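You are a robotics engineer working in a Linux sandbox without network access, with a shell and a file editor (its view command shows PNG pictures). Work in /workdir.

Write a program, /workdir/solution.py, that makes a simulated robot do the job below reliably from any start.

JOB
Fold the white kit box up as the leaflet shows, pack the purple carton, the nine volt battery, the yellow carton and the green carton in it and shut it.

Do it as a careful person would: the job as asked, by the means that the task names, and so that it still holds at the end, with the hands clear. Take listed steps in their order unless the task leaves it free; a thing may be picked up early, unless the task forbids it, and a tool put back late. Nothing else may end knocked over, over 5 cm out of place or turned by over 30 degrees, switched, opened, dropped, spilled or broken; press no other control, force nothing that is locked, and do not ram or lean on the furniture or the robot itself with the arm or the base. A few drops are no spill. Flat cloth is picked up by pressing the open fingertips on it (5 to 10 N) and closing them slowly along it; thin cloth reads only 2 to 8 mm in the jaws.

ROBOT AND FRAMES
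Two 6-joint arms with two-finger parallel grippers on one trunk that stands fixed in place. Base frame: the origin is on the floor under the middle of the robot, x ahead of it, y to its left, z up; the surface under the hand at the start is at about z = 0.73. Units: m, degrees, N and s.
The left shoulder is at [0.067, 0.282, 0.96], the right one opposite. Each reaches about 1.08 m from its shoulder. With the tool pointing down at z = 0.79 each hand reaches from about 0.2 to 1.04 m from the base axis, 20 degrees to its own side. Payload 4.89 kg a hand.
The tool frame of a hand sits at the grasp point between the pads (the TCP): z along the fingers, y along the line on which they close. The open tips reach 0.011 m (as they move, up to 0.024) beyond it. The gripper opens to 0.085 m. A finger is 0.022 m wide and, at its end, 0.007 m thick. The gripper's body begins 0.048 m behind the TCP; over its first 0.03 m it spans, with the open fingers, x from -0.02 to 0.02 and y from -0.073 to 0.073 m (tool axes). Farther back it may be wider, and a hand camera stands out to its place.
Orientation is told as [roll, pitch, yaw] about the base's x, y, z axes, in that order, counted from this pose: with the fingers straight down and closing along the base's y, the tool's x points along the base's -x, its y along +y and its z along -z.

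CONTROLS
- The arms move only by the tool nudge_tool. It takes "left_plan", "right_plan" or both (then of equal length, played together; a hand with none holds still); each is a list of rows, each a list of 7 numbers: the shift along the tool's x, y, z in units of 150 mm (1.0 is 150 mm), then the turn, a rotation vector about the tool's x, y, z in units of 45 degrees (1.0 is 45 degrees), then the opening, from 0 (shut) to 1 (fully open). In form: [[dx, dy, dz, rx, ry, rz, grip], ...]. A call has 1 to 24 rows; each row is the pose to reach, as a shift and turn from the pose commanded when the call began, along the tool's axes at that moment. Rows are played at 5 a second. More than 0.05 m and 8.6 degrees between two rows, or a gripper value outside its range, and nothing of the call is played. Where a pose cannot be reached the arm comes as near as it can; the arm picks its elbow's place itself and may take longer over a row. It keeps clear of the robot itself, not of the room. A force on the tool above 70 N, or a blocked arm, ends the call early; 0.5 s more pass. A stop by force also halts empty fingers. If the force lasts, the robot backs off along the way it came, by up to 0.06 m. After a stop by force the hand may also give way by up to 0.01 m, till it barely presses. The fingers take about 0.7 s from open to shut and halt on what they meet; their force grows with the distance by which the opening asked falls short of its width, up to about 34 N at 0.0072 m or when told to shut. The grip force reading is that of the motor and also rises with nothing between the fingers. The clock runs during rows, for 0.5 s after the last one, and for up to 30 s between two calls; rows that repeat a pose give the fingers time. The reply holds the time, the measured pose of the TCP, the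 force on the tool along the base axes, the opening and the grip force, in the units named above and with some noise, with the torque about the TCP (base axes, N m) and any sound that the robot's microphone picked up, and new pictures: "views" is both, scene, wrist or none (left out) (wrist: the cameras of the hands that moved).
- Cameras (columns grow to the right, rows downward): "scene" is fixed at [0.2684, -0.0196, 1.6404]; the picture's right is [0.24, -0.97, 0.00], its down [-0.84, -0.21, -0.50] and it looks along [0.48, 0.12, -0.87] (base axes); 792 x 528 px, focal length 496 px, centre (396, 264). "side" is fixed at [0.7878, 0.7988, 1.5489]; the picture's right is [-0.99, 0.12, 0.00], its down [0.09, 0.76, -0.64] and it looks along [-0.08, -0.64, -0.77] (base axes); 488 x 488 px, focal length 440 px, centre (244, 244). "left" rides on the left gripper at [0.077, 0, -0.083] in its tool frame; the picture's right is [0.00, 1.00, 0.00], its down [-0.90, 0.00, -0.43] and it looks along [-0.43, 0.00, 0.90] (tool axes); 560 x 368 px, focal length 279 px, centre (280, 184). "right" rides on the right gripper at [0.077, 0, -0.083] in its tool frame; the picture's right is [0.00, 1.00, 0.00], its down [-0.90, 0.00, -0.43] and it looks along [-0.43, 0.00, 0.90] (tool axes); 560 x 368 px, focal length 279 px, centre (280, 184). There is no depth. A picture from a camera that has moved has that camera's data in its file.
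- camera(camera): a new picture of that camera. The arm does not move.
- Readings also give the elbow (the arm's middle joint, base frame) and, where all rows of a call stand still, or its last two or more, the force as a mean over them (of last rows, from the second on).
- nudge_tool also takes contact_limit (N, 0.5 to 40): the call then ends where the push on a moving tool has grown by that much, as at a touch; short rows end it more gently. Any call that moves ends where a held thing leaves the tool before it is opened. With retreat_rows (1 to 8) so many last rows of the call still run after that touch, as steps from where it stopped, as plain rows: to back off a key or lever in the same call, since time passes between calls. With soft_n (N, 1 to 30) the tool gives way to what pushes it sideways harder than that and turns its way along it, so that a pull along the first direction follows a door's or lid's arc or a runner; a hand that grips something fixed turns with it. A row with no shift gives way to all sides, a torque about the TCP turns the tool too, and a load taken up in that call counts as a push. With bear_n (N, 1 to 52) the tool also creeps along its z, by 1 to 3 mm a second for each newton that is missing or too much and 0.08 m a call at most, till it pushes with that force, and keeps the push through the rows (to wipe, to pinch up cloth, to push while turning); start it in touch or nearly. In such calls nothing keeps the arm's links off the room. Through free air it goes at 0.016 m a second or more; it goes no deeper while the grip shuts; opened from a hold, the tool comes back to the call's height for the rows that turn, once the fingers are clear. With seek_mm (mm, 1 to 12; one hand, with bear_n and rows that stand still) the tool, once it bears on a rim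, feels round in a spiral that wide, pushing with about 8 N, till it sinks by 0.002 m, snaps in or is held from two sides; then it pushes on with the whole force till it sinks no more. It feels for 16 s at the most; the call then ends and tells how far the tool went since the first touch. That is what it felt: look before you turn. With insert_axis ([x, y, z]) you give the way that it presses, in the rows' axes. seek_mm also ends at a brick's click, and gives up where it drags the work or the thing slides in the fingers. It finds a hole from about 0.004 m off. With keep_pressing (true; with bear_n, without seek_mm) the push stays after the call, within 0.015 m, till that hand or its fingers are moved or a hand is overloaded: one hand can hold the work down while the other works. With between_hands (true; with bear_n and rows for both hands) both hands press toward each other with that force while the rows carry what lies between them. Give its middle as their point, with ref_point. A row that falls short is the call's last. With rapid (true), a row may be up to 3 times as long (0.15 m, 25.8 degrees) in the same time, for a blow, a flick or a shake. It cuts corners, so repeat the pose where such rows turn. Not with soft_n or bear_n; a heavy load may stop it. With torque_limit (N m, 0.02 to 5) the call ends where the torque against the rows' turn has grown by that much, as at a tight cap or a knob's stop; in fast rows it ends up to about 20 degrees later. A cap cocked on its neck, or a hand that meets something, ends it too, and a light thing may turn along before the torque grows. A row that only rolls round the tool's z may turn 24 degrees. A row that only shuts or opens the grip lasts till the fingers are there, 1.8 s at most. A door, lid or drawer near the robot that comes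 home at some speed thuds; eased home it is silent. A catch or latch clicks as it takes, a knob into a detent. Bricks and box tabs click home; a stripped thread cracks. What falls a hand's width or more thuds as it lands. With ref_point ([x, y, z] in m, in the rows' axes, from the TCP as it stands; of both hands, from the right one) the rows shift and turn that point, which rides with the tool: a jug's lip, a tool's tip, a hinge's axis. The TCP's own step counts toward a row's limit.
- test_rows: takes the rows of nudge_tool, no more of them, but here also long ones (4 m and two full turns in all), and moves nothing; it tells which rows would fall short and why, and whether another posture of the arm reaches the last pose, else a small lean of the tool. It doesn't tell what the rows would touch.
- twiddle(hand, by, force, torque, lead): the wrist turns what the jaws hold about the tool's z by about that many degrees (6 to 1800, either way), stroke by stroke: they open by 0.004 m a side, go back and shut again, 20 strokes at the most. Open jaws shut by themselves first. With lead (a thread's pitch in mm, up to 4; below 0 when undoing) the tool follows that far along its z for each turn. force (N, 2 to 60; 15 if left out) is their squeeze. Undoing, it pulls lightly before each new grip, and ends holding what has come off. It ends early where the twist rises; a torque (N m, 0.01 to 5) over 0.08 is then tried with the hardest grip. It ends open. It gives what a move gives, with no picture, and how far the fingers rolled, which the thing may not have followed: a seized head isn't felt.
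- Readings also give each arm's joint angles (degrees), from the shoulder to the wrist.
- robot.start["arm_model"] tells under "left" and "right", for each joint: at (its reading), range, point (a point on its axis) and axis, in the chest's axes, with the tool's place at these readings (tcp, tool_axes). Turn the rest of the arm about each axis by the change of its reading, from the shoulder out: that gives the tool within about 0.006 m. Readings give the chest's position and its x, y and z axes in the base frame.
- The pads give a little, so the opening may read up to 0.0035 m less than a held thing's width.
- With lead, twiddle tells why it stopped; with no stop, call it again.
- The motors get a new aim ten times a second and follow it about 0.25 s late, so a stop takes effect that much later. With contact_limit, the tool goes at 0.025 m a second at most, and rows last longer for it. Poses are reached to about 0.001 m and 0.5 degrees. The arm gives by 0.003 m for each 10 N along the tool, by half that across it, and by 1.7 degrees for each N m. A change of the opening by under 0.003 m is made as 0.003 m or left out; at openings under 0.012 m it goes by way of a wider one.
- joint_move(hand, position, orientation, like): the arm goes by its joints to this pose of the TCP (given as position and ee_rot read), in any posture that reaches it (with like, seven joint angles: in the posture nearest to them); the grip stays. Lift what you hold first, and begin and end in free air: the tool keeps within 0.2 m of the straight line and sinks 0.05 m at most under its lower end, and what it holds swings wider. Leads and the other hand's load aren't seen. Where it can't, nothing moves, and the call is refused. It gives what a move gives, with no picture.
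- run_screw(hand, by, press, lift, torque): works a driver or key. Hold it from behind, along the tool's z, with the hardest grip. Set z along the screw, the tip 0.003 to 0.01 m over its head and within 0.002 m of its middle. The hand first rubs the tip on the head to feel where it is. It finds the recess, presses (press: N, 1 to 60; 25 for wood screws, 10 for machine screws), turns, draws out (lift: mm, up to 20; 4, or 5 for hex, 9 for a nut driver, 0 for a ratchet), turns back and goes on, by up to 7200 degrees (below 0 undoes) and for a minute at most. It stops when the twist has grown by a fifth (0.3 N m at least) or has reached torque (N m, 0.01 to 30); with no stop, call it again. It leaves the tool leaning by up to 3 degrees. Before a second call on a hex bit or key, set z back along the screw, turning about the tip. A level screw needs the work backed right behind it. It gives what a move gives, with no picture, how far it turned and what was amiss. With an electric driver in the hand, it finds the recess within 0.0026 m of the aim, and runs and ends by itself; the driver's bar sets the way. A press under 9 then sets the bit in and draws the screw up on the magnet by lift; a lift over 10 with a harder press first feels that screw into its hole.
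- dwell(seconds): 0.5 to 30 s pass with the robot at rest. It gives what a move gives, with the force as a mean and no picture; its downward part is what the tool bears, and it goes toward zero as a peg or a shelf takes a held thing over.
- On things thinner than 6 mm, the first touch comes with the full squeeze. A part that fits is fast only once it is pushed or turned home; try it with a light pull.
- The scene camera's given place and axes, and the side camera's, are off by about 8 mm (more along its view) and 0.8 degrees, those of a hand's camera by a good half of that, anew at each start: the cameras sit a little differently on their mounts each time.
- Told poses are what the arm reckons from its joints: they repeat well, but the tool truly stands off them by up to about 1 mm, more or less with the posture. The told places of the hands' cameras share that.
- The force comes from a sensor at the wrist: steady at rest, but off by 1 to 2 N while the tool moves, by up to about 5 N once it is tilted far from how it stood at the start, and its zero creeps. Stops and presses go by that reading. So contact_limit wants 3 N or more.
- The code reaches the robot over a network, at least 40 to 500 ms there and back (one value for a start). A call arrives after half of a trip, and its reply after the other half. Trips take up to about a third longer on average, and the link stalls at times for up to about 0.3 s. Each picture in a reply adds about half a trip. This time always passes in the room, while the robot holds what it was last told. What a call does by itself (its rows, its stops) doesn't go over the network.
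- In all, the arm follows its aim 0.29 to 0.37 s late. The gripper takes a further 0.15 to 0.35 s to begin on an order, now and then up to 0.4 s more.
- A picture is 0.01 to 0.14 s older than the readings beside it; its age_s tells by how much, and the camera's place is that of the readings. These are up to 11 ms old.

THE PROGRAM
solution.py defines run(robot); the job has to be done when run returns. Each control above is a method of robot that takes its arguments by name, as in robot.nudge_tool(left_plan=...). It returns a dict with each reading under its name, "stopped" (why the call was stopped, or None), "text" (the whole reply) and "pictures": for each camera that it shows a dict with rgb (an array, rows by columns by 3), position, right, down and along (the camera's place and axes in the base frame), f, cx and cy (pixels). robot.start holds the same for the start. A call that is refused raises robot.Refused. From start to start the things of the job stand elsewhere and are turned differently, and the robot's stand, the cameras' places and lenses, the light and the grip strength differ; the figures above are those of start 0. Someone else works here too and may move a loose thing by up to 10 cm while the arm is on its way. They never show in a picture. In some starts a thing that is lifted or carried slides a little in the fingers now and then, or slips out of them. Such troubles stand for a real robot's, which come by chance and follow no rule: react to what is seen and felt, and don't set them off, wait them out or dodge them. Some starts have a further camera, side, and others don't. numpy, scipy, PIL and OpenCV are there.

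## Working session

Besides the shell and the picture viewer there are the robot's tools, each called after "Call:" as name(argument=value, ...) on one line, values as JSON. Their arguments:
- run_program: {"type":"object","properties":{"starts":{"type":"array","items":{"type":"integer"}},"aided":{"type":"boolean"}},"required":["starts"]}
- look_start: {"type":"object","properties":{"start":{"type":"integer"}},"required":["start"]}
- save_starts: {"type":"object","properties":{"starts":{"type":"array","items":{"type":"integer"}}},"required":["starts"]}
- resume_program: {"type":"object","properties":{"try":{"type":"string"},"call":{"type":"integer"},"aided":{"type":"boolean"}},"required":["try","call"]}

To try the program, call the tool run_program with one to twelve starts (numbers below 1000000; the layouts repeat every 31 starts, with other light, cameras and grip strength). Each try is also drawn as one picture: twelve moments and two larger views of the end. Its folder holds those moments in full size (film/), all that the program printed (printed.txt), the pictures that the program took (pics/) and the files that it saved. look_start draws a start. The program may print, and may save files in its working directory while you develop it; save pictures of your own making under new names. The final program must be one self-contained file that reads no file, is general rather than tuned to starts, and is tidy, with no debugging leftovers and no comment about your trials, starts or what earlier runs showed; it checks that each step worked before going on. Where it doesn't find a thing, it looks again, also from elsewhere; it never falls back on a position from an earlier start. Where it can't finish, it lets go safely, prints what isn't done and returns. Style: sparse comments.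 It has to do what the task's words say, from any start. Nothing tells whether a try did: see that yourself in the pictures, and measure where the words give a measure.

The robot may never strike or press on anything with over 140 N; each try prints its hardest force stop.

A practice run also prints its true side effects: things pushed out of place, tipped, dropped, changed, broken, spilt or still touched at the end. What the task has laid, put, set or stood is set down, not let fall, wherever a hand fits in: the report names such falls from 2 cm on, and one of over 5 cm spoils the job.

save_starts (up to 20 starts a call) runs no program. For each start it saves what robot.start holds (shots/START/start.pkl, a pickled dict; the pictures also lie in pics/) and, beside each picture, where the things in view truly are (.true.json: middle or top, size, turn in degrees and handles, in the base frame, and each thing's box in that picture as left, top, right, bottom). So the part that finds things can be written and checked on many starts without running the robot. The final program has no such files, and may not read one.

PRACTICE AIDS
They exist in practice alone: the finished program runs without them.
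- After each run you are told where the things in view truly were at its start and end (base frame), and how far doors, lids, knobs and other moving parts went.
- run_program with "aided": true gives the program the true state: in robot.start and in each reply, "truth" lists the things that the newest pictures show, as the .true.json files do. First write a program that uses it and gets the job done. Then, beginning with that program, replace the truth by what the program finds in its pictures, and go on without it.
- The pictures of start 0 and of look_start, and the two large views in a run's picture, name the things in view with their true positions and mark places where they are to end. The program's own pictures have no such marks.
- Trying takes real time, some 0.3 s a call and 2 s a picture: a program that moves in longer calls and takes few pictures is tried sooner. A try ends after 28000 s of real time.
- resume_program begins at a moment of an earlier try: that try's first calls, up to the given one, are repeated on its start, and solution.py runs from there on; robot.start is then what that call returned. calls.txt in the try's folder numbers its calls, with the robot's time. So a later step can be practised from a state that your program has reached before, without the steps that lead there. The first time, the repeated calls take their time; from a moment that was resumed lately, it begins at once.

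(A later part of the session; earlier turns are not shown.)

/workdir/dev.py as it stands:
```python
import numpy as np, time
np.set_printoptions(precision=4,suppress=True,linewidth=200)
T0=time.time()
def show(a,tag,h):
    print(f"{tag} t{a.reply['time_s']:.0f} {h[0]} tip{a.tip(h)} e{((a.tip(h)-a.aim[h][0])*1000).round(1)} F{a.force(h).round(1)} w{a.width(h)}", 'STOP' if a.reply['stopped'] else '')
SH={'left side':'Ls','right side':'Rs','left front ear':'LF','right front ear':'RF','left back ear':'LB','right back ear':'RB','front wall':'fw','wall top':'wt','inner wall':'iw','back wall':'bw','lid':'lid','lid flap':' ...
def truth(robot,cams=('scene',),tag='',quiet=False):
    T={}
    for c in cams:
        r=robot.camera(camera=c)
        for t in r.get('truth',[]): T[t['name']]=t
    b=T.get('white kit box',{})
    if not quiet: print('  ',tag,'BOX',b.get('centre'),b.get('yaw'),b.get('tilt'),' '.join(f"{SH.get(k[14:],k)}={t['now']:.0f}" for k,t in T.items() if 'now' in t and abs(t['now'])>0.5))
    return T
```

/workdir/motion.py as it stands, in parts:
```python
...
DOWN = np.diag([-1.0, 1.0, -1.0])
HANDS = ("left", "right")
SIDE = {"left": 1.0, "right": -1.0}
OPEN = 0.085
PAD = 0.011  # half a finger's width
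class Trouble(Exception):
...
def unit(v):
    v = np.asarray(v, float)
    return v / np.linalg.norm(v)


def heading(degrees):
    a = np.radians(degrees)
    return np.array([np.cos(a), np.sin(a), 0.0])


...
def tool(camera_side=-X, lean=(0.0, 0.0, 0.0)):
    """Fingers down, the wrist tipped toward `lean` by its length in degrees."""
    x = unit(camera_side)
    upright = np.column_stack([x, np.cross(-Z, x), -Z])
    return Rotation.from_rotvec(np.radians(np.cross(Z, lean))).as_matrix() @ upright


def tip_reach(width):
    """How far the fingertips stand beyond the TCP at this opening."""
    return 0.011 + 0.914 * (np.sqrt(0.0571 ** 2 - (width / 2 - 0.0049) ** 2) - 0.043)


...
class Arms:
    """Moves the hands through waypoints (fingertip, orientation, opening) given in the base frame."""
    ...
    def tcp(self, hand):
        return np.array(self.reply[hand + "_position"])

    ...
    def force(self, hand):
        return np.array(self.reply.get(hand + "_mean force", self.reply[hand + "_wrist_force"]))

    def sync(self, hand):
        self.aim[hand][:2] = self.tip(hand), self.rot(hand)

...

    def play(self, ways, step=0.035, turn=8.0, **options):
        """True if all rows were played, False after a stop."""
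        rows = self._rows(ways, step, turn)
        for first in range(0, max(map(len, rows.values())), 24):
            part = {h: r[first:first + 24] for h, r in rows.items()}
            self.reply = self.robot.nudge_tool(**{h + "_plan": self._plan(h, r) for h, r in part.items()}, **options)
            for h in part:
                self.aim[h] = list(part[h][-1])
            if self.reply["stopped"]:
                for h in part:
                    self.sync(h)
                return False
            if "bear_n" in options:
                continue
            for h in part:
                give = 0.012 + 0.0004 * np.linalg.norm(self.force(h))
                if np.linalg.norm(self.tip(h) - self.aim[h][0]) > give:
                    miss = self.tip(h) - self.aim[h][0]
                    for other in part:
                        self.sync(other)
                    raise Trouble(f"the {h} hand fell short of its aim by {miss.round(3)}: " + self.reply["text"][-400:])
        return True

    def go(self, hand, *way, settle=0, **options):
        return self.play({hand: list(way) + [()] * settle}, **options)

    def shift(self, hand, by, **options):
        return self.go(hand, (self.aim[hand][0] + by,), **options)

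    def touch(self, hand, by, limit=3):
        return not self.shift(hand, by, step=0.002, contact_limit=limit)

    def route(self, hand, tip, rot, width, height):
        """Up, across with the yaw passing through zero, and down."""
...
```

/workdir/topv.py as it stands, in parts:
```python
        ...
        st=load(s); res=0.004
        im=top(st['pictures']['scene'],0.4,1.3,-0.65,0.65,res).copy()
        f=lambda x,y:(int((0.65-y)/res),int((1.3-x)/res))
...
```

```bash
cd /workdir; cat > fold.py <<'EOF'
from motion import *
from dev import show, truth

CARD = 0.003
HALF_X, HALF_Y = 0.0864, 0.0817
WALL, EAR_Y = 0.048, 0.0783
SIDE_LENGTH, WING_LENGTH, FRONT_LENGTH = 0.0486, 0.040, 0.102
WING_X, LID_Y, FLAP_Y = 0.082, 0.1295, 0.2825
TABLE = 0.73


class Frame:
    """The box's axes: x away from the robot, y from the front wall to the lid."""

    def __init__(self, centre, toward_lid):
        self.o = np.array([centre[0], centre[1], TABLE])
        self.y = unit(toward_lid)
        self.x = np.cross(self.y, Z) * np.sign(self.y[1])
        self.front, self.back = ("right", "left") if self.y[1] > 0 else ("left", "right")

    def at(self, x, y, z=0.0):
        return self.o + x * self.x + y * self.y + z * Z


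class Folder:
    def __init__(self, arms, box):
        self.a, self.box = arms, box

    def look(self, tag):
        truth(self.a.robot, ('left', 'right'), tag)

    def park(self, hand):
        a = self.a
        a.go(hand, *a.route(hand, np.array([0.6, 0.33 * SIDE[hand], TABLE + 0.2]), DOWN, 0.0, TABLE + 0.13))

    def hold(self, hand, point, rot, width=OPEN, force=30):
        a = self.a
        lean = -rot[:, 2] * [1, 1, 0]
        rest = point + Z * (CARD + PAD * np.linalg.norm(lean))
        a.go(hand, *a.route(hand, rest + 0.02 * Z, rot, width, TABLE + 0.13), (rest + 0.006 * Z,))
        if not a.touch(hand, -0.014 * Z, 5):
            raise Trouble("no card under the holding hand")
        a.go(hand, (), (), (), bear_n=force, keep_pressing=True, insert_axis=list(rot.T @ -Z))
        show(a, 'hold', hand)

    def let_go(self, hand):
        a = self.a
        a.sync(hand)
        a.go(hand, (a.aim[hand][0] + 0.02 * Z,), (a.aim[hand][0] + 0.12 * Z,), settle=2)
        a.sync(hand)

    def prise(self, hand, hinge, push, length, rot, preload=18, angle=28):
        """Presses on the panel's edge and takes it up by friction, so that it stays a little ajar."""
        a = self.a
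        def tip(out, z): return hinge * [1, 1, 0] - push * (out + PAD) + z * Z
        a.go(hand, *a.route(hand, tip(length + 0.007, TABLE + 0.02), rot, 0.0, TABLE + 0.13),
             (tip(length + 0.007, TABLE + 0.005),), settle=2)
        free = a.force(hand)
        if not a.touch(hand, -0.012 * Z):
            raise Trouble("no table beside the card")
        show(a, 'table', hand)
        floor = a.aim[hand][0][2]
        out = length - 0.001
        for _ in range(6):
            a.go(hand, (tip(out, floor - 0.0003),), settle=2)
            show(a, 'in', hand)
            felt = (free - a.force(hand)) @ push
            if felt > preload - 1.5:
                break
            out -= min(0.004, (preload - felt) / 3600)
        print('edge', out + felt / 3600, length)
        a.go(hand, *[(tip(out * np.cos(t), floor + out * np.sin(t)),) for t in np.radians(np.linspace(4, angle, 7))], step=0.006, settle=2)
        show(a, 'lifted', hand)
        self.look('lifted')
        a.go(hand, (tip(length + 0.005, floor + out * np.sin(np.radians(angle))),), (tip(length + 0.005, floor + 0.0008),), step=0.012)
        return floor

    def swing(self, hinge, push, radius, angles, rot):
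        """Waypoints that keep the finger's leading edge on the back of a panel."""
        lead = rot[:, 0] * np.sign(rot[:, 0] @ push) * PAD
        return [(hinge + radius * (Z * np.sin(t) - push * np.cos(t)) - CARD / 2 * (push * np.sin(t) + Z * np.cos(t)) - lead, rot)
                for t in np.radians(angles)]

    def overfold(self, hand, hinge, push, length, top, rot):
        a, radius = self.a, length - 0.0115
        a.go(hand, *self.swing(hinge, push, radius, [90], rot), settle=2, step=0.006)
        show(a, '90', hand)
        self.look('90')
        a.go(hand, *self.swing(hinge, push, radius, np.linspace(96, top, 10), rot), settle=2, step=0.006, contact_limit=15)
        show(a, 'top', hand)
        self.look('top')
        a.go(hand, *self.swing(hinge, push, radius, np.linspace(top, 80, 6), rot), (hinge - push * 0.045 + Z * (length + 0.03),))
        self.look('rest')

    def fold_flat(self, hand, hinge, push, length, top, camera_side):
        a, rot = self.a, tool(camera_side)
        floor = self.prise(hand, hinge, push, length, rot)
        self.look('ajar')
        way = [(hinge * [1, 1, 0] - push * ((length - 0.0015) * np.cos(t) + 0.0015 * np.sin(t) + PAD)
                + Z * (floor + max(0.0008, length * np.sin(t) - 0.008)),) for t in np.radians(np.arange(10, 75, 10))]
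        a.go(hand, *way, step=0.005)
        self.overfold(hand, hinge, push, length, top, rot)

    def fold_overhanging(self, hand, hinge, push, length, top):
        a = self.a
        way = []
        for angle in range(0, 81, 10):
            t = np.radians(angle)
            rot = tool(-push, -push * max(12, 40 - angle * 0.45))
            corner = hinge + length * (Z * np.sin(t) - push * np.cos(t)) - CARD / 2 * (push * np.sin(t) + Z * np.cos(t))
            way.append((corner + 0.011 * rot[:, 2] + PAD * rot[:, 0], rot))
        a.go(hand, *a.route(hand, way[0][0] - 0.018 * push - 0.006 * Z, way[0][1], 0.0, TABLE + 0.13), (way[0][0] - 0.006 * Z,))
        a.go(hand, *way, step=0.006)
        self.overfold(hand, hinge, push, length, top, rot)

    def far_side(self):
        b = self.box
        self.hold(b.back, b.at(-0.05, 0), tool(-b.x, -20 * b.x))
        self.fold_flat(b.front, b.at(HALF_X, 0, CARD / 2), -b.x, SIDE_LENGTH, 150, -b.x)
        self.park(b.front)
        self.let_go(b.back)
        self.park(b.back)

    def near_side(self):
        b = self.box
        self.hold(b.front, b.at(0.03, 0), tool(-b.x, 20 * b.x))
        self.fold_overhanging(b.back, b.at(-HALF_X, 0, CARD / 2), b.x, SIDE_LENGTH, 150)
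        self.park(b.back)
        self.let_go(b.front)
        self.park(b.front)

    def ear(self, hand, across, along, top=157):
        a, b = self.a, self.box
        inward, outward = -across * b.x, along * b.y
        pivot = b.at(across * (HALF_X + 0.003), along * EAR_Y, 0.016)
        def tip(angle):
            t = np.radians(angle)
            ahead = inward * np.cos(t) - outward * np.sin(t)
            gap = CARD / 2 + PAD * abs(np.cos(t)) + 0.007 * abs(np.sin(t))
            return pivot + 0.038 * (outward * np.cos(t) + inward * np.sin(t)) - gap * ahead
        a.go(hand, *a.route(hand, tip(0) - 0.028 * inward, tool(-b.x), 0.0, TABLE + 0.085))
        a.go(hand, *[(tip(t),) for t in np.linspace(-10, top, 16)], settle=2)
        show(a, 'ear', hand)
        self.look('ear')
        a.go(hand, *[(tip(t),) for t in np.linspace(top, 55, 7)], (tip(55) + 0.07 * Z,))
        self.look('rest')

    def ears(self, along):
        b = self.box
        pusher, holder = (b.front, b.back) if along < 0 else (b.back, b.front)
        self.hold(holder, b.at(0, -along * 0.15), tool(-b.x), force=20)
        for across in (1, -1):
            self.ear(pusher, across, along)
        self.park(pusher)
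        self.let_go(holder)
        self.park(holder)
EOF
cat > solution.py <<'EOF'
import sys; sys.path.insert(0,'/workdir')
from fold import *
def box_from_truth(robot,cams):
    t=truth(robot,cams)['white kit box']
    return Frame(t['centre'],heading(t['yaw']+90))
def run(robot):
    a=Arms(robot)
    c=np.array([0.783,-0.067,0.73])
    a.play({'left':[(c+[-0.03,0.05,0.15],DOWN,OPEN),(c+[-0.03,0.05,0.009],)],'right':[(c+[-0.15,-0.25,0.2],DOWN,0.)]})
    a.touch('left',-0.014*Z,5)
    a.shift('left',-0.064*X,bear_n=8,step=0.005)
    f=Folder(a,None); f.let_go('left')
    f.box=box_from_truth(robot,('left',))
    f.far_side()
    f.box=box_from_truth(robot,('left','right','scene'))
    f.near_side()
    f.box=box_from_truth(robot,('left','right','scene'))
    f.ears(-1)
    f.box=box_from_truth(robot,('left','right','scene'))
    f.ears(1)
    f.box=box_from_truth(robot,('left','right','scene'))
EOF
```

```text
(no output)
```

Call:
run_program(starts=[14], aided=true)

```text
start 14: the program crashed; ended at 49 s after 31 calls; force stops 0; side effects: none; picture: runs/015_start14/film.png
truly, at the start (base frame, m): white kit box middle [0.783, -0.067, 0.731], turned 0.0 degrees; purple carton middle [0.755, 0.301, 0.738], turned 124.0 degrees; white kit box inside top [0.783, -0.065, 0.733], turned 0.0 degrees; nine volt battery middle [0.935, 0.329, 0.739], turned -139.0 degrees; yellow carton middle [0.729, -0.305, 0.74], turned 39.0 degrees; green carton middle [0.946, -0.368, 0.739], turned 58.0 degrees; white kit box left lid wing middle [0.683, 0.143, 0.731], turned to 0.0 degrees (shut 90.0, open 0.0); white kit box lid flap middle [0.784, 0.235, 0.731], turned to 0.0 degrees (shut 90.0, open 0.0); white kit box lid middle [0.783, 0.139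, 0.731], turned to 0.0 degrees (shut 90.0, open 0.0); white kit box left back ear middle [0.673, 0.039, 0.731], turned to 0.0 degrees (shut 90.0, open 0.0); white kit box inner wall middle [0.783, -0.227, 0.731], turned to 0.0 degrees (shut 90.0, open 0.0); white kit box wall top middle [0.783, -0.2, 0.731], turned to -0.0 degrees (shut 90.0, open 0.0); white kit box back wall middle [0.783, 0.039, 0.731], turned to -0.0 degrees (shut 90.0, open 0.0); white kit box left front ear middle [0.672, -0.174, 0.731], turned to -0.0 degrees (shut 90.0, open 0.0); white kit box front wall middle [0.783, -0.173, 0.731], turned to -0.0 degrees (shut 90.0, open 0.0); white kit box right lid wing middle [0.884, 0.142, 0.731], turned to 0.0 degrees (shut 90.0, open 0.0)
truly, at the end (base frame, m): white kit box middle [0.726, -0.068, 0.732], turned 0.0 degrees; purple carton middle [0.755, 0.301, 0.738], turned 124.0 degrees; white kit box inside top [0.726, -0.067, 0.733], turned 0.0 degrees; nine volt battery middle [0.935, 0.329, 0.739], turned -139.0 degrees; yellow carton middle [0.729, -0.305, 0.74], turned 39.0 degrees; green carton middle [0.946, -0.368, 0.739], turned 58.0 degrees; white kit box left side middle [0.615, -0.068, 0.732], turned to 0.0 degrees (shut 90.0, open 0.0); white kit box back wall middle [0.727, 0.037, 0.731], turned to -0.0 degrees (shut 90.0, open 0.0); white kit box front wall middle [0.725, -0.174, 0.732], turned to 0.0 degrees (shut 90.0, open 0.0); white kit box left back ear middle [0.616, 0.037, 0.732], turned to 0.0 degrees (shut 90.0, open 0.0); white kit box left front ear middle [0.615, -0.175, 0.732], turned to 0.0 degrees (shut 90.0, open 0.0); white kit box right side middle [0.819, -0.069, 0.755], turned to 74.4 degrees (shut 90.0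, open 0.0); white kit box wall top middle [0.725, -0.202, 0.732], turned to -0.0 degrees (shut 90.0, open 0.0); white kit box right back ear middle [0.82, 0.036, 0.754], turned to -0.9 degrees (shut 90.0, open 0.0); white kit box right front ear middle [0.819, -0.176, 0.755], turned to -0.8 degrees (shut 90.0, open 0.0); white kit box inner wall middle [0.725, -0.229, 0.732], turned to -0.0 degrees (shut 90.0, open 0.0)
truly, parts that move: white kit box left lid wing turns from 90 (shut) to 0 (open) degrees: 0 at the start, 0 to 0 on the way, 0 at the end; white kit box lid flap turns from 90 (shut) to 0 (open) degrees: 0 at the start, 0 to 0 on the way, 0 at the end; white kit box lid turns from 90 (shut) to 0 (open) degrees: 0 at the start, 0 to 0 on the way, 0 at the end; white kit box left back ear turns from 90 (shut) to 0 (open) degrees: 0 at the start, 0 to 0 on the way, 0 at the end; white kit box inner wall turns from 90 (shut) to 0 (open) degrees: 0 at the start, 0 to 0 on the way, -0 at the end; white kit box wall top turns from 90 (shut) to 0 (open) degrees: -0 at the start, -0 to -0 on the way, -0 at the end; white kit box back wall turns from 90 (shut) to 0 (open) degrees: -0 at the start, -0 to -0 on the way, -0 at the end; white kit box left front ear turns from 90 (shut) to 0 (open) degrees: -0 at the start, -0 to -0 on the way, 0 at the end
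    BOX [0.726, -0.068, 0.732] 0.0 0 
hold t16 l tip[ 0.6763 -0.0679  0.7363] e[-0.   0.2 -0.5] F[-4.   4.  18.7] w0.0857 
table t23 r tip[ 0.8792 -0.0687  0.7304] e[0. 0. 0.] F[ 0.8 -0.2  1. ] w0.0 STOP
in t24 r tip[ 0.8718 -0.0684  0.7303] e[ 0.8 -0.4  0.2] F[ 2.4 -0.4  0.7] w0.0 
in t26 r tip[ 0.8716 -0.0683  0.7313] e[ 4.6 -0.3  1.2] F[12.   1.4 -0.2] w0.0 
in t27 r tip[ 0.8712 -0.0688  0.7317] e[ 6.  -0.8  1.6] F[17.6  1.1 -0.3] w0.0 
edge 0.04670833333333333 0.0486
lifted t30 r tip[ 0.866  -0.0688  0.7521] e[ 5.6 -0.8  2. ] F[15.4  0.5  1.6] w0.0 
   lifted BOX [0.726, -0.068, 0.731] 0.0 0 Rs=27
   ajar BOX [0.726, -0.068, 0.731] 0.0 0 Rs=8
90 t37 r tip[ 0.8265 -0.0687  0.7693] e[ 1.6 -0.7  0.7] F[ 3.7 -0.   1.6] w0.0 
   90 BOX [0.726, -0.068, 0.731] 0.0 0 Rs=88
top t40 r tip[ 0.795  -0.0685  0.7564] e[ 3.  -0.5  5.1] F[ 7.5 -1.2  8.6] w0.0 
   top BOX [0.726, -0.068, 0.731] 0.0 0 Rs=141 RB=-14 RF=-14
   rest BOX [0.726, -0.068, 0.731] 0.0 0 Rs=74 RB=-1 RF=-1
Traceback (most recent call last):
  File "solution.py", line 14, in run
    f.far_side()
    ~~~~~~~~~~^^
  File "/workdir/fold.py", line 121, in far_side
    self.let_go(b.back)
    ~~~~~~~~~~~^^^^^^^^
  File "/workdir/fold.py", line 49, in let_go
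    a.go(hand, (a.aim[hand][0] + 0.02 * Z,), (a.aim[hand][0] + 0.12 * Z,), settle=2)
    ~~~~^^^^^^^^^^^^^^^^^^^^^^^^^^^^^^^^^^^^^^^^^^^^^^^^^^^^^^^^^^^^^^^^^^^^^^^^^^^^
  File "/workdir/motion.py", line 134, in go
    return self.play({hand: list(way) + [()] * settle}, **options)
           ~~~~~~~~~^^^^^^^^^^^^^^^^^^^^^^^^^^^^^^^^^^^^^^^^^^^^^^
  File "/workdir/motion.py", line 130, in play
    raise Trouble(f"the {h} hand fell short of its aim by {miss.round(3)}: " + self.reply["text"][-400:])
motion.Trouble: the left hand fell short of its aim by [ 0.     0.002 -0.015]: rce: [0.0, 0.2, 0.1]
right_mean force: [0.04, -0.03, -0.23]
right_torque: [-0.02, 0.02, 0.0]
right_width: 0.0
right_grasp_force: 21.1
right_joint angles: [-4.7, 11.5, 0.0, 106.1, 117.5, 89.9, -4.8]
right_elbow: [0.145, -0.4201, 1.376]
left joints allow a turn about the tool's z of: [200.0, -140.0]
chest position: [0.0, 0.0001, 0.9601]
chest axes: [[1.0, 0.0, 0.0], [0.0, 1.0, 0.0], [0.0, 0.0, 1.0]]
```

```bash
cd /workdir; python3 - <<'EOF'
import re
s=open('motion.py').read()
s=s.replace("def play(self, ways, step=0.035, turn=8.0, **options):","def play(self, ways, step=0.035, turn=8.0, check=True, **options):")
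s=s.replace('''            if "bear_n" in options:
                continue
''','''            if "bear_n" in options or not check:
                continue
''')
s=s.replace(''': " + self.reply["text"][-400:])''',''' " + str([l for l in self.reply["text"].split("\\n") if "ow " in l or "short" in l]))''')
open('motion.py','w').write(s)
s=open('fold.py').read()
s=s.replace('''        a.go(hand, (a.aim[hand][0] + 0.02 * Z,), (a.aim[hand][0] + 0.12 * Z,), settle=2)
''','''        a.go(hand, (a.aim[hand][0] + 0.025 * Z,), (a.aim[hand][0] + 0.12 * Z,), settle=2, check=False)
''')
s=s.replace("SIDE_LENGTH, 150","SIDE_LENGTH, 156")
open('fold.py','w').write(s)
EOF
```

```text
(no output)
```

Call:
run_program(starts=[14], aided=true)

```text
start 14: the program crashed; ended at 63 s after 39 calls; force stops 0; side effects: kit box is still touched; picture: runs/016_start14/film.png
truly, at the start (base frame, m): white kit box middle [0.783, -0.067, 0.731], turned 0.0 degrees; purple carton middle [0.755, 0.301, 0.738], turned 124.0 degrees; white kit box inside top [0.783, -0.065, 0.733], turned 0.0 degrees; nine volt battery middle [0.935, 0.329, 0.739], turned -139.0 degrees; yellow carton middle [0.729, -0.305, 0.74], turned 39.0 degrees; green carton middle [0.946, -0.368, 0.739], turned 58.0 degrees; white kit box left lid wing middle [0.683, 0.143, 0.731], turned to 0.0 degrees (shut 90.0, open 0.0); white kit box lid flap middle [0.784, 0.235, 0.731], turned to 0.0 degrees (shut 90.0, open 0.0); white kit box lid middle [0.783, 0.139, 0.731], turned to 0.0 degrees (shut 90.0, open 0.0); white kit box left back ear middle [0.673, 0.039, 0.731], turned to 0.0 degrees (shut 90.0, open 0.0); white kit box inner wall middle [0.783, -0.227, 0.731], turned to 0.0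 degrees (shut 90.0, open 0.0); white kit box wall top middle [0.783, -0.2, 0.731], turned to -0.0 degrees (shut 90.0, open 0.0); white kit box back wall middle [0.783, 0.039, 0.731], turned to -0.0 degrees (shut 90.0, open 0.0); white kit box left front ear middle [0.672, -0.174, 0.731], turned to -0.0 degrees (shut 90.0, open 0.0); white kit box front wall middle [0.783, -0.173, 0.731], turned to -0.0 degrees (shut 90.0, open 0.0); white kit box right lid wing middle [0.884, 0.142, 0.731], turned to 0.0 degrees (shut 90.0, open 0.0)
truly, at the end (base frame, m): white kit box middle [0.727, -0.068, 0.731], turned 0.0 degrees; purple carton middle [0.755, 0.301, 0.738], turned 124.0 degrees; white kit box inside top [0.727, -0.067, 0.733], turned 0.0 degrees; nine volt battery middle [0.935, 0.329, 0.739], turned -139.0 degrees; yellow carton middle [0.729, -0.305, 0.74], turned 39.0 degrees; green carton middle [0.946, -0.368, 0.739], turned 58.0 degrees; white kit box right side middle [0.819, -0.069, 0.755], turned to 75.9 degrees (shut 90.0, open 0.0); white kit box back wall middle [0.727, 0.038, 0.731], turned to 0.0 degrees (shut 90.0, open 0.0); white kit box front wall middle [0.726, -0.174, 0.732], turned to 0.0 degrees (shut 90.0, open 0.0); white kit box right back ear middle [0.823, 0.036, 0.754], turned to -6.8 degrees (shut 90.0, open 0.0); white kit box right front ear middle [0.822, -0.176, 0.754], turned to -6.8 degrees (shut 90.0, open 0.0); white kit box wall top middle [0.726, -0.201, 0.732], turned to -0.0 degrees (shut 90.0, open 0.0); white kit box left side middle [0.616, -0.067, 0.732], turned to 0.0 degrees (shut 90.0, open 0.0); white kit box inner wall middle [0.725, -0.228, 0.732], turned to -0.0 degrees (shut 90.0, open 0.0); white kit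 box left back ear middle [0.617, 0.038, 0.732], turned to 0.0 degrees (shut 90.0, open 0.0); white kit box left front ear middle [0.615, -0.175, 0.732], turned to 0.0 degrees (shut 90.0, open 0.0)
truly, parts that move: white kit box left lid wing turns from 90 (shut) to 0 (open) degrees: 0 at the start, 0 to 0 on the way, 0 at the end; white kit box lid flap turns from 90 (shut) to 0 (open) degrees: 0 at the start, 0 to 0 on the way, 0 at the end; white kit box lid turns from 90 (shut) to 0 (open) degrees: 0 at the start, 0 to 0 on the way, 0 at the end; white kit box left back ear turns from 90 (shut) to 0 (open) degrees: 0 at the start, 0 to 0 on the way, 0 at the end; white kit box inner wall turns from 90 (shut) to 0 (open) degrees: 0 at the start, 0 to 0 on the way, -0 at the end; white kit box wall top turns from 90 (shut) to 0 (open) degrees: -0 at the start, -0 to -0 on the way, -0 at the end; white kit box back wall turns from 90 (shut) to 0 (open) degrees: -0 at the start, -0 to -0 on the way, 0 at the end; white kit box left front ear turns from 90 (shut) to 0 (open) degrees: -0 at the start, -0 to -0 on the way, 0 at the end
 t23 r tip[ 0.8792 -0.0692  0.7304] e[0. 0. 0.] F[ 0.4 -0.3  1.8] w0.0 STOP
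in t24 r tip[ 0.8719 -0.0678  0.7303] e[0.9 0.2 0.2] F[ 2.8 -0.4  0.7] w0.0 
in t26 r tip[ 0.8716 -0.0678  0.7314] e[4.6 0.2 1.3] F[12.4  1.2 -0.2] w0.0 
in t27 r tip[ 0.8712 -0.0682  0.7317] e[ 5.8 -0.2  1.6] F[17.9  1.  -0.3] w0.0 
edge 0.04693055555555555 0.0486
lifted t30 r tip[ 0.8661 -0.0682  0.7525] e[ 5.6 -0.2  2.4] F[16.   0.4  2.1] w0.0 
   lifted BOX [0.726, -0.068, 0.731] 0.0 0 Rs=28
   ajar BOX [0.726, -0.068, 0.731] 0.0 0 Rs=9
90 t37 r tip[ 0.8267 -0.0681  0.7693] e[ 1.8 -0.1  0.7] F[ 3.8 -0.2  1.2] w0.0 
   90 BOX [0.726, -0.068, 0.731] 0.0 0 Rs=88
top t41 r tip[ 0.7939 -0.0679  0.755 ] e[3.8 0.1 7. ] F[ 8.3 -0.9 12.1] w0.0 
   top BOX [0.726, -0.069, 0.731] 0.0 0 Rs=144 RB=-20 RF=-20
   rest BOX [0.726, -0.069, 0.731] 0.0 0 Rs=76 RB=-7 RF=-7
    BOX [0.726, -0.068, 0.732] 0.0 0 RF=-7
hold t59 r tip[ 0.757  -0.0674  0.736 ] e[ 0.3  0.3 -0.7] F[-7.2 -2.5 19.8] w0.0857 
Traceback (most recent call last):
  File "solution.py", line 16, in run
    f.near_side()
    ~~~~~~~~~~~^^
  File "/workdir/fold.py", line 127, in near_side
    self.fold_overhanging(b.back, b.at(-HALF_X, 0, CARD / 2), b.x, SIDE_LENGTH, 156)
    ~~~~~~~~~~~~~~~~~~~~~^^^^^^^^^^^^^^^^^^^^^^^^^^^^^^^^^^^^^^^^^^^^^^^^^^^^^^^^^^^
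  File "/workdir/fold.py", line 112, in fold_overhanging
    a.go(hand, *a.route(hand, way[0][0] - 0.018 * push - 0.006 * Z, way[0][1], 0.0, TABLE + 0.13), (way[0][0] - 0.006 * Z,))
    ~~~~^^^^^^^^^^^^^^^^^^^^^^^^^^^^^^^^^^^^^^^^^^^^^^^^^^^^^^^^^^^^^^^^^^^^^^^^^^^^^^^^^^^^^^^^^^^^^^^^^^^^^^^^^^^^^^^^^^^^
  File "/workdir/motion.py", line 134, in go
    return self.play({hand: list(way) + [()] * settle}, **options)
           ~~~~~~~~~^^^^^^^^^^^^^^^^^^^^^^^^^^^^^^^^^^^^^^^^^^^^^^
  File "/workdir/motion.py", line 130, in play
    raise Trouble(f"the {h} hand fell short of its aim by {miss.round(3)} " + str([l for l in self.reply["text"].split("\n") if "ow " in l or "short" in l]))
motion.Trouble: the left hand fell short of its aim by [-0.019  0.021  0.156] ['left hand out of reach, approached as far as the arm can: row 12 (row 12: the arm would meet the other arm; short by 0.021 m and 2.0 degrees)', "left joints allow a turn about the tool's z of: [200.0, -140.0]"]
```

```bash
cd /workdir; cat runs/016_start14/printed.txt | cut -c1-170
```

```text
    BOX [0.726, -0.068, 0.732] 0.0 0 
hold t16 l tip[ 0.6764 -0.0683  0.7363] e[ 0.   0.2 -0.6] F[-3.9  3.9 18.6] w0.0857 
table t23 r tip[ 0.8792 -0.0692  0.7304] e[0. 0. 0.] F[ 0.4 -0.3  1.8] w0.0 STOP
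in t24 r tip[ 0.8719 -0.0678  0.7303] e[0.9 0.2 0.2] F[ 2.8 -0.4  0.7] w0.0 
in t26 r tip[ 0.8716 -0.0678  0.7314] e[4.6 0.2 1.3] F[12.4  1.2 -0.2] w0.0 
in t27 r tip[ 0.8712 -0.0682  0.7317] e[ 5.8 -0.2  1.6] F[17.9  1.  -0.3] w0.0 
edge 0.04693055555555555 0.0486
lifted t30 r tip[ 0.8661 -0.0682  0.7525] e[ 5.6 -0.2  2.4] F[16.   0.4  2.1] w0.0 
   lifted BOX [0.726, -0.068, 0.731] 0.0 0 Rs=28
   ajar BOX [0.726, -0.068, 0.731] 0.0 0 Rs=9
90 t37 r tip[ 0.8267 -0.0681  0.7693] e[ 1.8 -0.1  0.7] F[ 3.8 -0.2  1.2] w0.0 
   90 BOX [0.726, -0.068, 0.731] 0.0 0 Rs=88
top t41 r tip[ 0.7939 -0.0679  0.755 ] e[3.8 0.1 7. ] F[ 8.3 -0.9 12.1] w0.0 
   top BOX [0.726, -0.069, 0.731] 0.0 0 Rs=144 RB=-20 RF=-20
   rest BOX [0.726, -0.069, 0.731] 0.0 0 Rs=76 RB=-7 RF=-7
    BOX [0.726, -0.068, 0.732] 0.0 0 RF=-7
hold t59 r tip[ 0.757  -0.0674  0.736 ] e[ 0.3  0.3 -0.7] F[-7.2 -2.5 19.8] w0.0857 
Traceback (most recent call last):
  File "solution.py", line 16, in run
    f.near_side()
    ~~~~~~~~~~~^^
  File "/workdir/fold.py", line 127, in near_side
    self.fold_overhanging(b.back, b.at(-HALF_X, 0, CARD / 2), b.x, SIDE_LENGTH, 156)
    ~~~~~~~~~~~~~~~~~~~~~^^^^^^^^^^^^^^^^^^^^^^^^^^^^^^^^^^^^^^^^^^^^^^^^^^^^^^^^^^^
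  File "/workdir/fold.py", line 112, in fold_overhanging
    a.go(hand, *a.route(hand, way[0][0] - 0.018 * push - 0.006 * Z, way[0][1], 0.0, TABLE + 0.13), (way[0][0] - 0.006 * Z,))
    ~~~~^^^^^^^^^^^^^^^^^^^^^^^^^^^^^^^^^^^^^^^^^^^^^^^^^^^^^^^^^^^^^^^^^^^^^^^^^^^^^^^^^^^^^^^^^^^^^^^^^^^^^^^^^^^^^^^^^^^^
  File "/workdir/motion.py", line 134, in go
    return self.play({hand: list(way) + [()] * settle}, **options)
           ~~~~~~~~~^^^^^^^^^^^^^^^^^^^^^^^^^^^^^^^^^^^^^^^^^^^^^^
  File "/workdir/motion.py", line 130, in play
    raise Trouble(f"the {h} hand fell short of its aim by {miss.round(3)} " + str([l for l in self.reply["text"].split("\n") if "ow " in l or "short" in l]))
motion.Trouble: the left hand fell short of its aim by [-0.019  0.021  0.156] ['left hand out of reach, approached as far as the arm can: row 12 (row 12: the arm would me
```

```bash
cd /workdir; ls runs/016_start14/film; tail -4 runs/016_start14/calls.txt
```

```text
00_0s.png
01_5s.png
02_11s.png
03_22s.png
04_27s.png
05_35s.png
06_41s.png
07_47s.png
08_53s.png
09_58s.png
10_63s.png
11_63s.png
36 56.3 s nudge_tool
37 58.0 s nudge_tool
38 59.4 s nudge_tool
39 63.4 s nudge_tool
```

View /workdir/runs/016_start14/film.png

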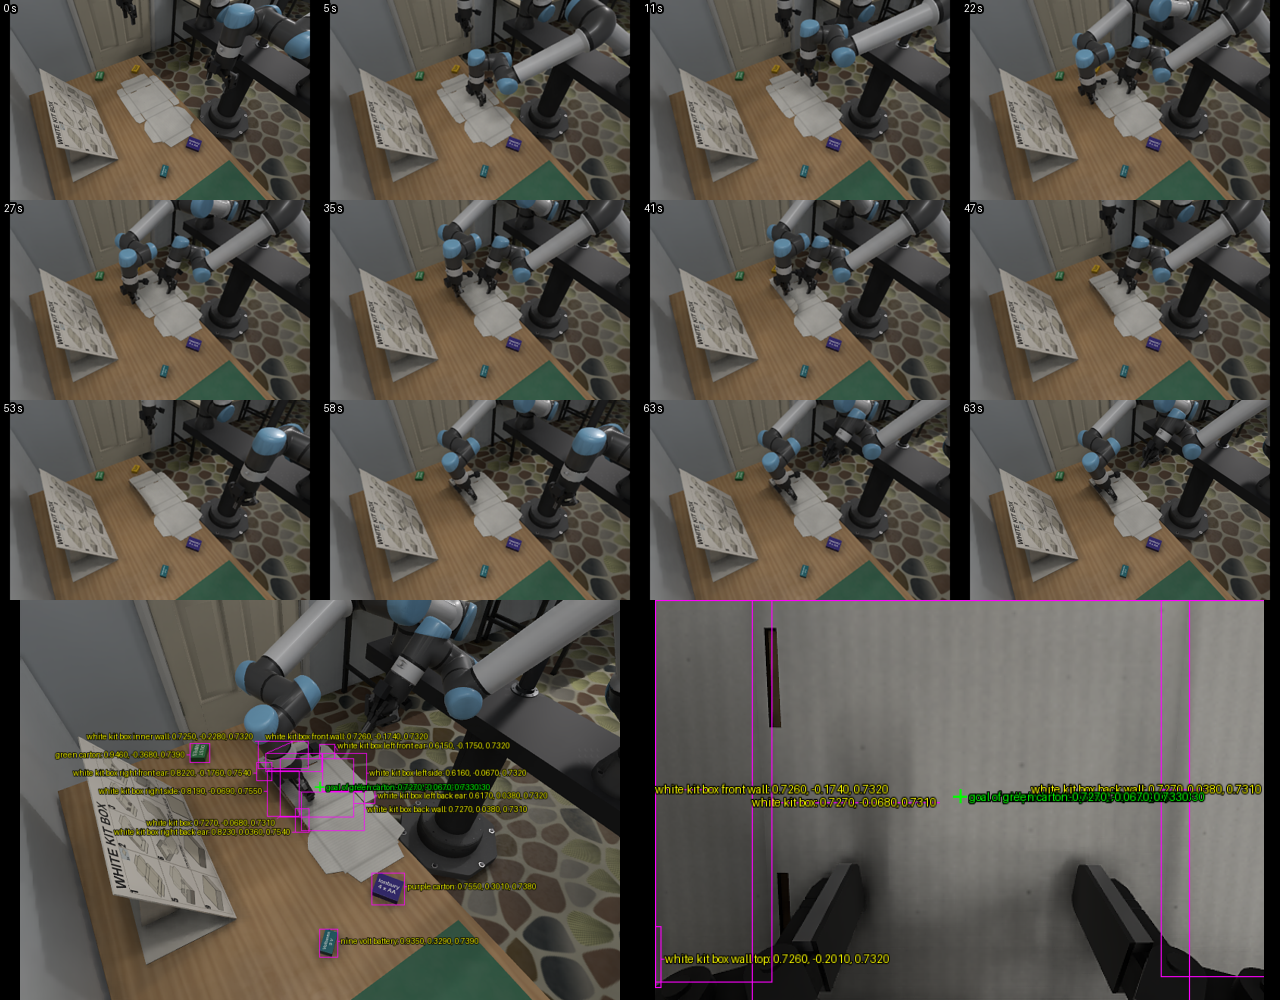

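```bash
cd /workdir; cat > clear.py <<'EOF'
import numpy as np, kin
from motion import *
def caps(h,tip,R,w):
    p=tip-tip_reach(w)*R[:,2]
    q,m,k=kin.ik(h,p,R); n=-k['n']*SIDE[h]; S=kin.SH[h]; e=k['elbow']; z=R[:,2]; x=R[:,0]; y=R[:,1]; W=k['W']; u=k['u']
    t=p+0.0237*z; hw=0.045+0.014*w/0.085
    C={'upper':(S+0.138*n,e+0.138*n,0.05),'elbow':(e+0.02*n,e+0.14*n,0.055),'fore':(e,k['p4'],0.04),'w1':(k['p4']-0.02*n,k['p4']+0.12*n,0.04),
       'w2':(k['p5']-0.01*u,k['p5']+0.11*u,0.04),'w3':(W-0.02*z,t-0.13*z,0.04),'link':(t-0.085*z-hw*y,t-0.085*z+hw*y,0.02),
       'cam':(t-0.122*z+0.085*x-0.01*y,t-0.122*z+0.085*x+0.01*y,0.022),'blk':(t-0.122*z-0.035*x,t-0.122*z+0.07*x,0.022),
       'f1':(tip-0.011*z+(w/2+0.002)*y,t-0.06*z+(w/2+0.01)*y,0.012),'f2':(tip-0.011*z-(w/2+0.002)*y,t-0.06*z-(w/2+0.01)*y,0.012)}
    return C,q,m
def segd(a,b,c,d):
    u=b-a; v=d-c; w=a-c; A=u@u;B=u@v;Cc=v@v;D=u@w;E=v@w; den=A*Cc-B*B
    s=np.clip((B*E-Cc*D)/den,0,1) if den>1e-12 else 0.
    t=np.clip((B*s+E)/Cc,0,1); s=np.clip((B*t-D)/A,0,1)
    return np.linalg.norm(w+s*u-t*v)
def clearance(L,Rr):
    a,ql,ml=caps('left',*L); b,qr,mr=caps('right',*Rr)
    best=min((segd(*a[i][:2],*b[j][:2])-a[i][2]-b[j][2],i,j) for i in a for j in b)
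    return best,ml,mr,ql,qr
if __name__=='__main__':
    c=np.array([0.726,-0.068,0.73])
    hold=(c+[0.03,0,0.006],tool(-X,20*X),0.085)
    R=tool(-X,-40*X); 
    for p in ([0.555,-0.047,0.868],[0.56,-0.068,0.72],[0.58,-0.068,0.72],[0.58,-0.02,0.72]):
        print(p,clearance((np.array(p),R,0),hold)[:3])
    for l in (12,20,30):
        print(l,clearance((c+[-0.07,0,0.025],tool(-X,-l*X),0),hold)[:3],clearance((c+[-0.1,0,0.04],tool(-X,-l*X),0),hold)[:3])
    print('far',clearance((c+[-0.05,0,0.006],tool(-X,-20*X),0.085),(c+[0.068,0,0.025],tool(-X),0))[:3])
EOF
python3 clear.py
```

```text
[0.555, -0.047, 0.868] ((np.float64(0.05064380787670888), 'w2', 'elbow'), np.float64(0.3448105573174319), np.float64(0.06159921382138411))
[0.56, -0.068, 0.72] ((np.float64(0.1322883708189786), 'w3', 'upper'), np.float64(0.3202100010573141), np.float64(0.06159921382138411))
[0.58, -0.068, 0.72] ((np.float64(0.1365925269170276), 'w3', 'upper'), np.float64(0.3080503592458471), np.float64(0.06159921382138411))
[0.58, -0.02, 0.72] ((np.float64(0.14762381718779297), 'blk', 'cam'), np.float64(0.34507846219657556), np.float64(0.06159921382138411))
12 ((np.float64(0.006563018927603928), 'blk', 'cam'), np.float64(0.19752104476028964), np.float64(0.06159921382138411)) ((np.float64(0.03975475980637308), 'blk', 'cam'), np.float64(0.2187611582821568), np.float64(0.06159921382138411))
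20 ((np.float64(0.023766628827315978), 'blk', 'cam'), np.float64(0.22220365450881874), np.float64(0.06159921382138411)) ((np.float64(0.05656351019491001), 'blk', 'cam'), np.float64(0.24336706565047928), np.float64(0.06159921382138411))
30 ((np.float64(0.044797361211971136), 'blk', 'cam'), np.float64(0.24704408881848716), np.float64(0.06159921382138411)) ((np.float64(0.07688427643802173), 'blk', 'cam'), np.float64(0.26834426042283777), np.float64(0.06159921382138411))
far ((np.float64(0.0018135613332109085), 'blk', 'cam'), np.float64(0.2040738431098691), np.float64(0.11065101060847071))
```

```bash
cd /workdir; cat > fake.py <<'EOF'
"""Dry run: a robot that follows its rows exactly; logs clearances and reach margins per stage."""
import numpy as np, sys, collections
from scipy.spatial.transform import Rotation as Rot
from motion import *
import clear, kin
GRIP={'link','cam','blk','f1','f2'}
class Fake:
    def __init__(s):
        s.p={'left':np.array([0.6,0.33,0.95]),'right':np.array([0.6,-0.33,0.95])}; s.R={h:DOWN.copy() for h in HANDS}; s.w={h:0.085 for h in HANDS}
        s.t=0; s.start=s.reply(); s.stage=''; s.log=collections.OrderedDict()
    def reply(s,stopped=None):
        d={'stopped':stopped,'text':'','time_s':s.t,'pictures':{}}
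        for h in HANDS:
            d[h+'_position']=s.p[h].copy(); d[h+'_ee_rot']=Rot.from_matrix(s.R[h]@DOWN).as_euler('xyz',degrees=True); d[h+'_width']=s.w[h]; d[h+'_wrist_force']=np.zeros(3)
        return d
    def note(s):
        C={};L=s.log.setdefault(s.stage,dict(arm=(9,),grip=(9,),left=9,right=9,q6=0,q5=180))
        for h in HANDS:
            C[h],q,m=clear.caps(h,s.p[h]+tip_reach(s.w[h])*s.R[h][:,2],s.R[h],s.w[h]); L[h]=min(L[h],m); L['q6']=max(L['q6'],abs(q[5])); L['q5']=min(L['q5'],q[4],180-q[4])
        for i,a in C['left'].items():
            for j,b in C['right'].items():
                if np.linalg.norm(a[0]+a[1]-b[0]-b[1])>1.0: continue
                d=clear.segd(*a[:2],*b[:2])-a[2]-b[2]; k='grip' if (i in GRIP or j in GRIP) and not {i,j}&{'upper','elbow','fore'} else 'arm'
                L[k]=min(L[k],(round(float(d),3),i,j))
    def nudge_tool(s,left_plan=None,right_plan=None,**kw):
        P={h:p for h,p in (('left',left_plan),('right',right_plan)) if p}; n=len(next(iter(P.values()))); o={h:(s.p[h].copy(),s.R[h].copy()) for h in P}
        stop=kw.get('contact_limit',99)<10
        for h in P:
            r=np.vstack([np.zeros(7),P[h]])
            assert np.linalg.norm(np.diff(r[:,:3],axis=0),axis=1).max()*0.15<=0.05,(s.stage,'step')
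            rr=Rot.from_rotvec(r[:,3:6]*45,degrees=True); assert np.degrees((rr[:-1].inv()*rr[1:]).magnitude()).max()<=8.6,(s.stage,'turn')
        for i in range(n//2+1 if stop else n):
            for h in P:
                r=np.array(P[h][i]); s.p[h]=o[h][0]+o[h][1]@r[:3]*0.15; s.R[h]=o[h][1]@Rot.from_rotvec(r[3:6]*45,degrees=True).as_matrix(); s.w[h]=r[6]*0.085
            s.note(); s.t+=0.2
        s.t+=0.8
        return s.reply('touch' if stop else None)
    def camera(s,camera): return s.reply()
    def report(s):
        for k,L in s.log.items(): print(f"{k:10s} arm{L['arm']} grip{L['grip']} reach L{L['left']:.3f} R{L['right']:.3f} q6 {L['q6']:.0f} q5 {L['q5']:.0f}")
        print('time',round(s.t))
EOF
python3 - <<'EOF'
s=open('/workdir/fold.py').read()
s=s.replace("self.hold(b.back, b.at(-0.05, 0), tool(-b.x, -20 * b.x))","self.hold(b.back, b.at(-0.055, 0), tool(-b.x, -25 * b.x))")
s=s.replace("max(12, 40 - angle * 0.45)","(40 - angle * 0.22)")
s=s.replace("way[0][1], 0.0, TABLE + 0.13), (way[0][0] - 0.006 * Z,))","way[0][1], 0.0, TABLE + 0.06), (way[0][0] - 0.006 * Z,))")
s=s.replace("np.array([0.6, 0.33 * SIDE[hand], TABLE + 0.2]), DOWN, 0.0, TABLE + 0.13)","np.array([0.62, 0.36 * SIDE[hand], TABLE + 0.1]), DOWN, 0.0, TABLE + 0.085)")
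s=s.replace("rot, width, TABLE + 0.13)","rot, width, TABLE + 0.085)").replace("rot, 0.0, TABLE + 0.13)","rot, 0.0, TABLE + 0.085)").replace("+ 0.12 * Z,), settle=2, check","+ 0.1 * Z,), settle=2, check")
open('/workdir/fold.py','w').write(s)
EOF
cat > dry.py <<'EOF'
import sys,io,contextlib
from fake import *
import fold
def dry(c,yaw,stages):
    r=Fake(); a=Arms(r); f=fold.Folder(a,fold.Frame(c,heading(yaw+90)))
    with contextlib.redirect_stdout(io.StringIO()):
        for h in HANDS: f.park(h)
        for st in stages:
            r.stage=st; eval('f.'+st)
    print('---',c,yaw); r.report()
if __name__=='__main__':
    for c in eval(sys.argv[1]): dry(c[:2],c[2] if len(c)>2 else 0,sys.argv[2:])
EOF
python3 dry.py "[(0.726,-0.068),(0.75,-0.1),(0.67,-0.1),(0.67,-0.2)]" "far_side()" "near_side()" "ears(-1)" "ears(1)"
```

```text
--- (0.726, -0.068) 0
           arm(9,) grip(9,) reach L0.333 R0.327 q6 8 q5 90
far_side() arm(0.044, 'w2', 'w2') grip(0.009, 'blk', 'cam') reach L0.217 R0.026 q6 31 q5 77
near_side() arm(0.064, 'w3', 'elbow') grip(0.021, 'blk', 'cam') reach L0.224 R0.049 q6 35 q5 64
ears(-1)   arm(0.123, 'w2', 'w3') grip(0.076, 'link', 'link') reach L0.169 R0.087 q6 17 q5 90
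ears(1)    arm(0.121, 'w2', 'w2') grip(0.076, 'link', 'link') reach L0.039 R0.220 q6 26 q5 90
time 145
--- (0.75, -0.1) 0
           arm(9,) grip(9,) reach L0.333 R0.327 q6 8 q5 90
far_side() arm(0.042, 'w2', 'w2') grip(0.009, 'blk', 'cam') reach L0.177 R0.015 q6 32 q5 76
near_side() arm(0.053, 'w3', 'elbow') grip(0.021, 'blk', 'cam') reach L0.184 R0.039 q6 35 q5 64
ears(-1)   arm(0.122, 'w2', 'w3') grip(0.076, 'link', 'link') reach L0.133 R0.072 q6 18 q5 90
ears(1)    arm(0.119, 'w2', 'w2') grip(0.076, 'link', 'link') reach L0.003 R0.206 q6 27 q5 90
time 145
--- (0.67, -0.1) 0
           arm(9,) grip(9,) reach L0.333 R0.327 q6 8 q5 90
far_side() arm(0.043, 'w2', 'w2') grip(0.009, 'blk', 'cam') reach L0.233 R0.090 q6 35 q5 75
near_side() arm(0.076, 'w3', 'elbow') grip(0.021, 'blk', 'cam') reach L0.240 R0.113 q6 41 q5 61
ears(-1)   arm(0.122, 'w2', 'w3') grip(0.076, 'link', 'link') reach L0.203 R0.150 q6 20 q5 90
ears(1)    arm(0.118, 'w2', 'w2') grip(0.076, 'link', 'link') reach L0.074 R0.283 q6 30 q5 90
time 143
--- (0.67, -0.2) 0
           arm(9,) grip(9,) reach L0.333 R0.327 q6 8 q5 90
far_side() arm(0.039, 'w2', 'w2') grip(0.009, 'blk', 'cam') reach L0.154 R0.123 q6 41 q5 73
near_side() arm(0.066, 'w3', 'upper') grip(0.021, 'blk', 'cam') reach L0.161 R0.147 q6 47 q5 59
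ears(-1)   arm(0.119, 'w2', 'w2') grip(0.076, 'link', 'link') reach L0.146 R0.170 q6 28 q5 90
ears(1)    arm(0.108, 'w2', 'w2') grip(0.076, 'link', 'link') reach L0.022 R0.302 q6 36 q5 90
time 144
```

```bash
cd /workdir; cat > solution.py <<'EOF'
import sys; sys.path.insert(0,'/workdir')
from fold import *
def box_from_truth(robot,cams):
    t=truth(robot,cams)['white kit box']
    return Frame(t['centre'],heading(t['yaw']+90))
def run(robot):
    a=Arms(robot); f=Folder(a,None)
    for h in HANDS: f.park(h)
    C=('scene',)
    f.box=box_from_truth(robot,C)
    f.near_side()
    f.box=box_from_truth(robot,C)
    f.ears(-1)
    f.box=box_from_truth(robot,C)
    f.ears(1)
    f.box=box_from_truth(robot,C)
EOF
sed -n 28,39p runs/016_start14/calls.txt
```

```text
28 43.3 s camera
29 43.5 s camera
30 47.0 s nudge_tool
31 49.0 s nudge_tool
32 52.5 s nudge_tool
33 52.6 s camera
34 52.7 s camera
35 52.9 s camera
36 56.3 s nudge_tool
37 58.0 s nudge_tool
38 59.4 s nudge_tool
39 63.4 s nudge_tool
```

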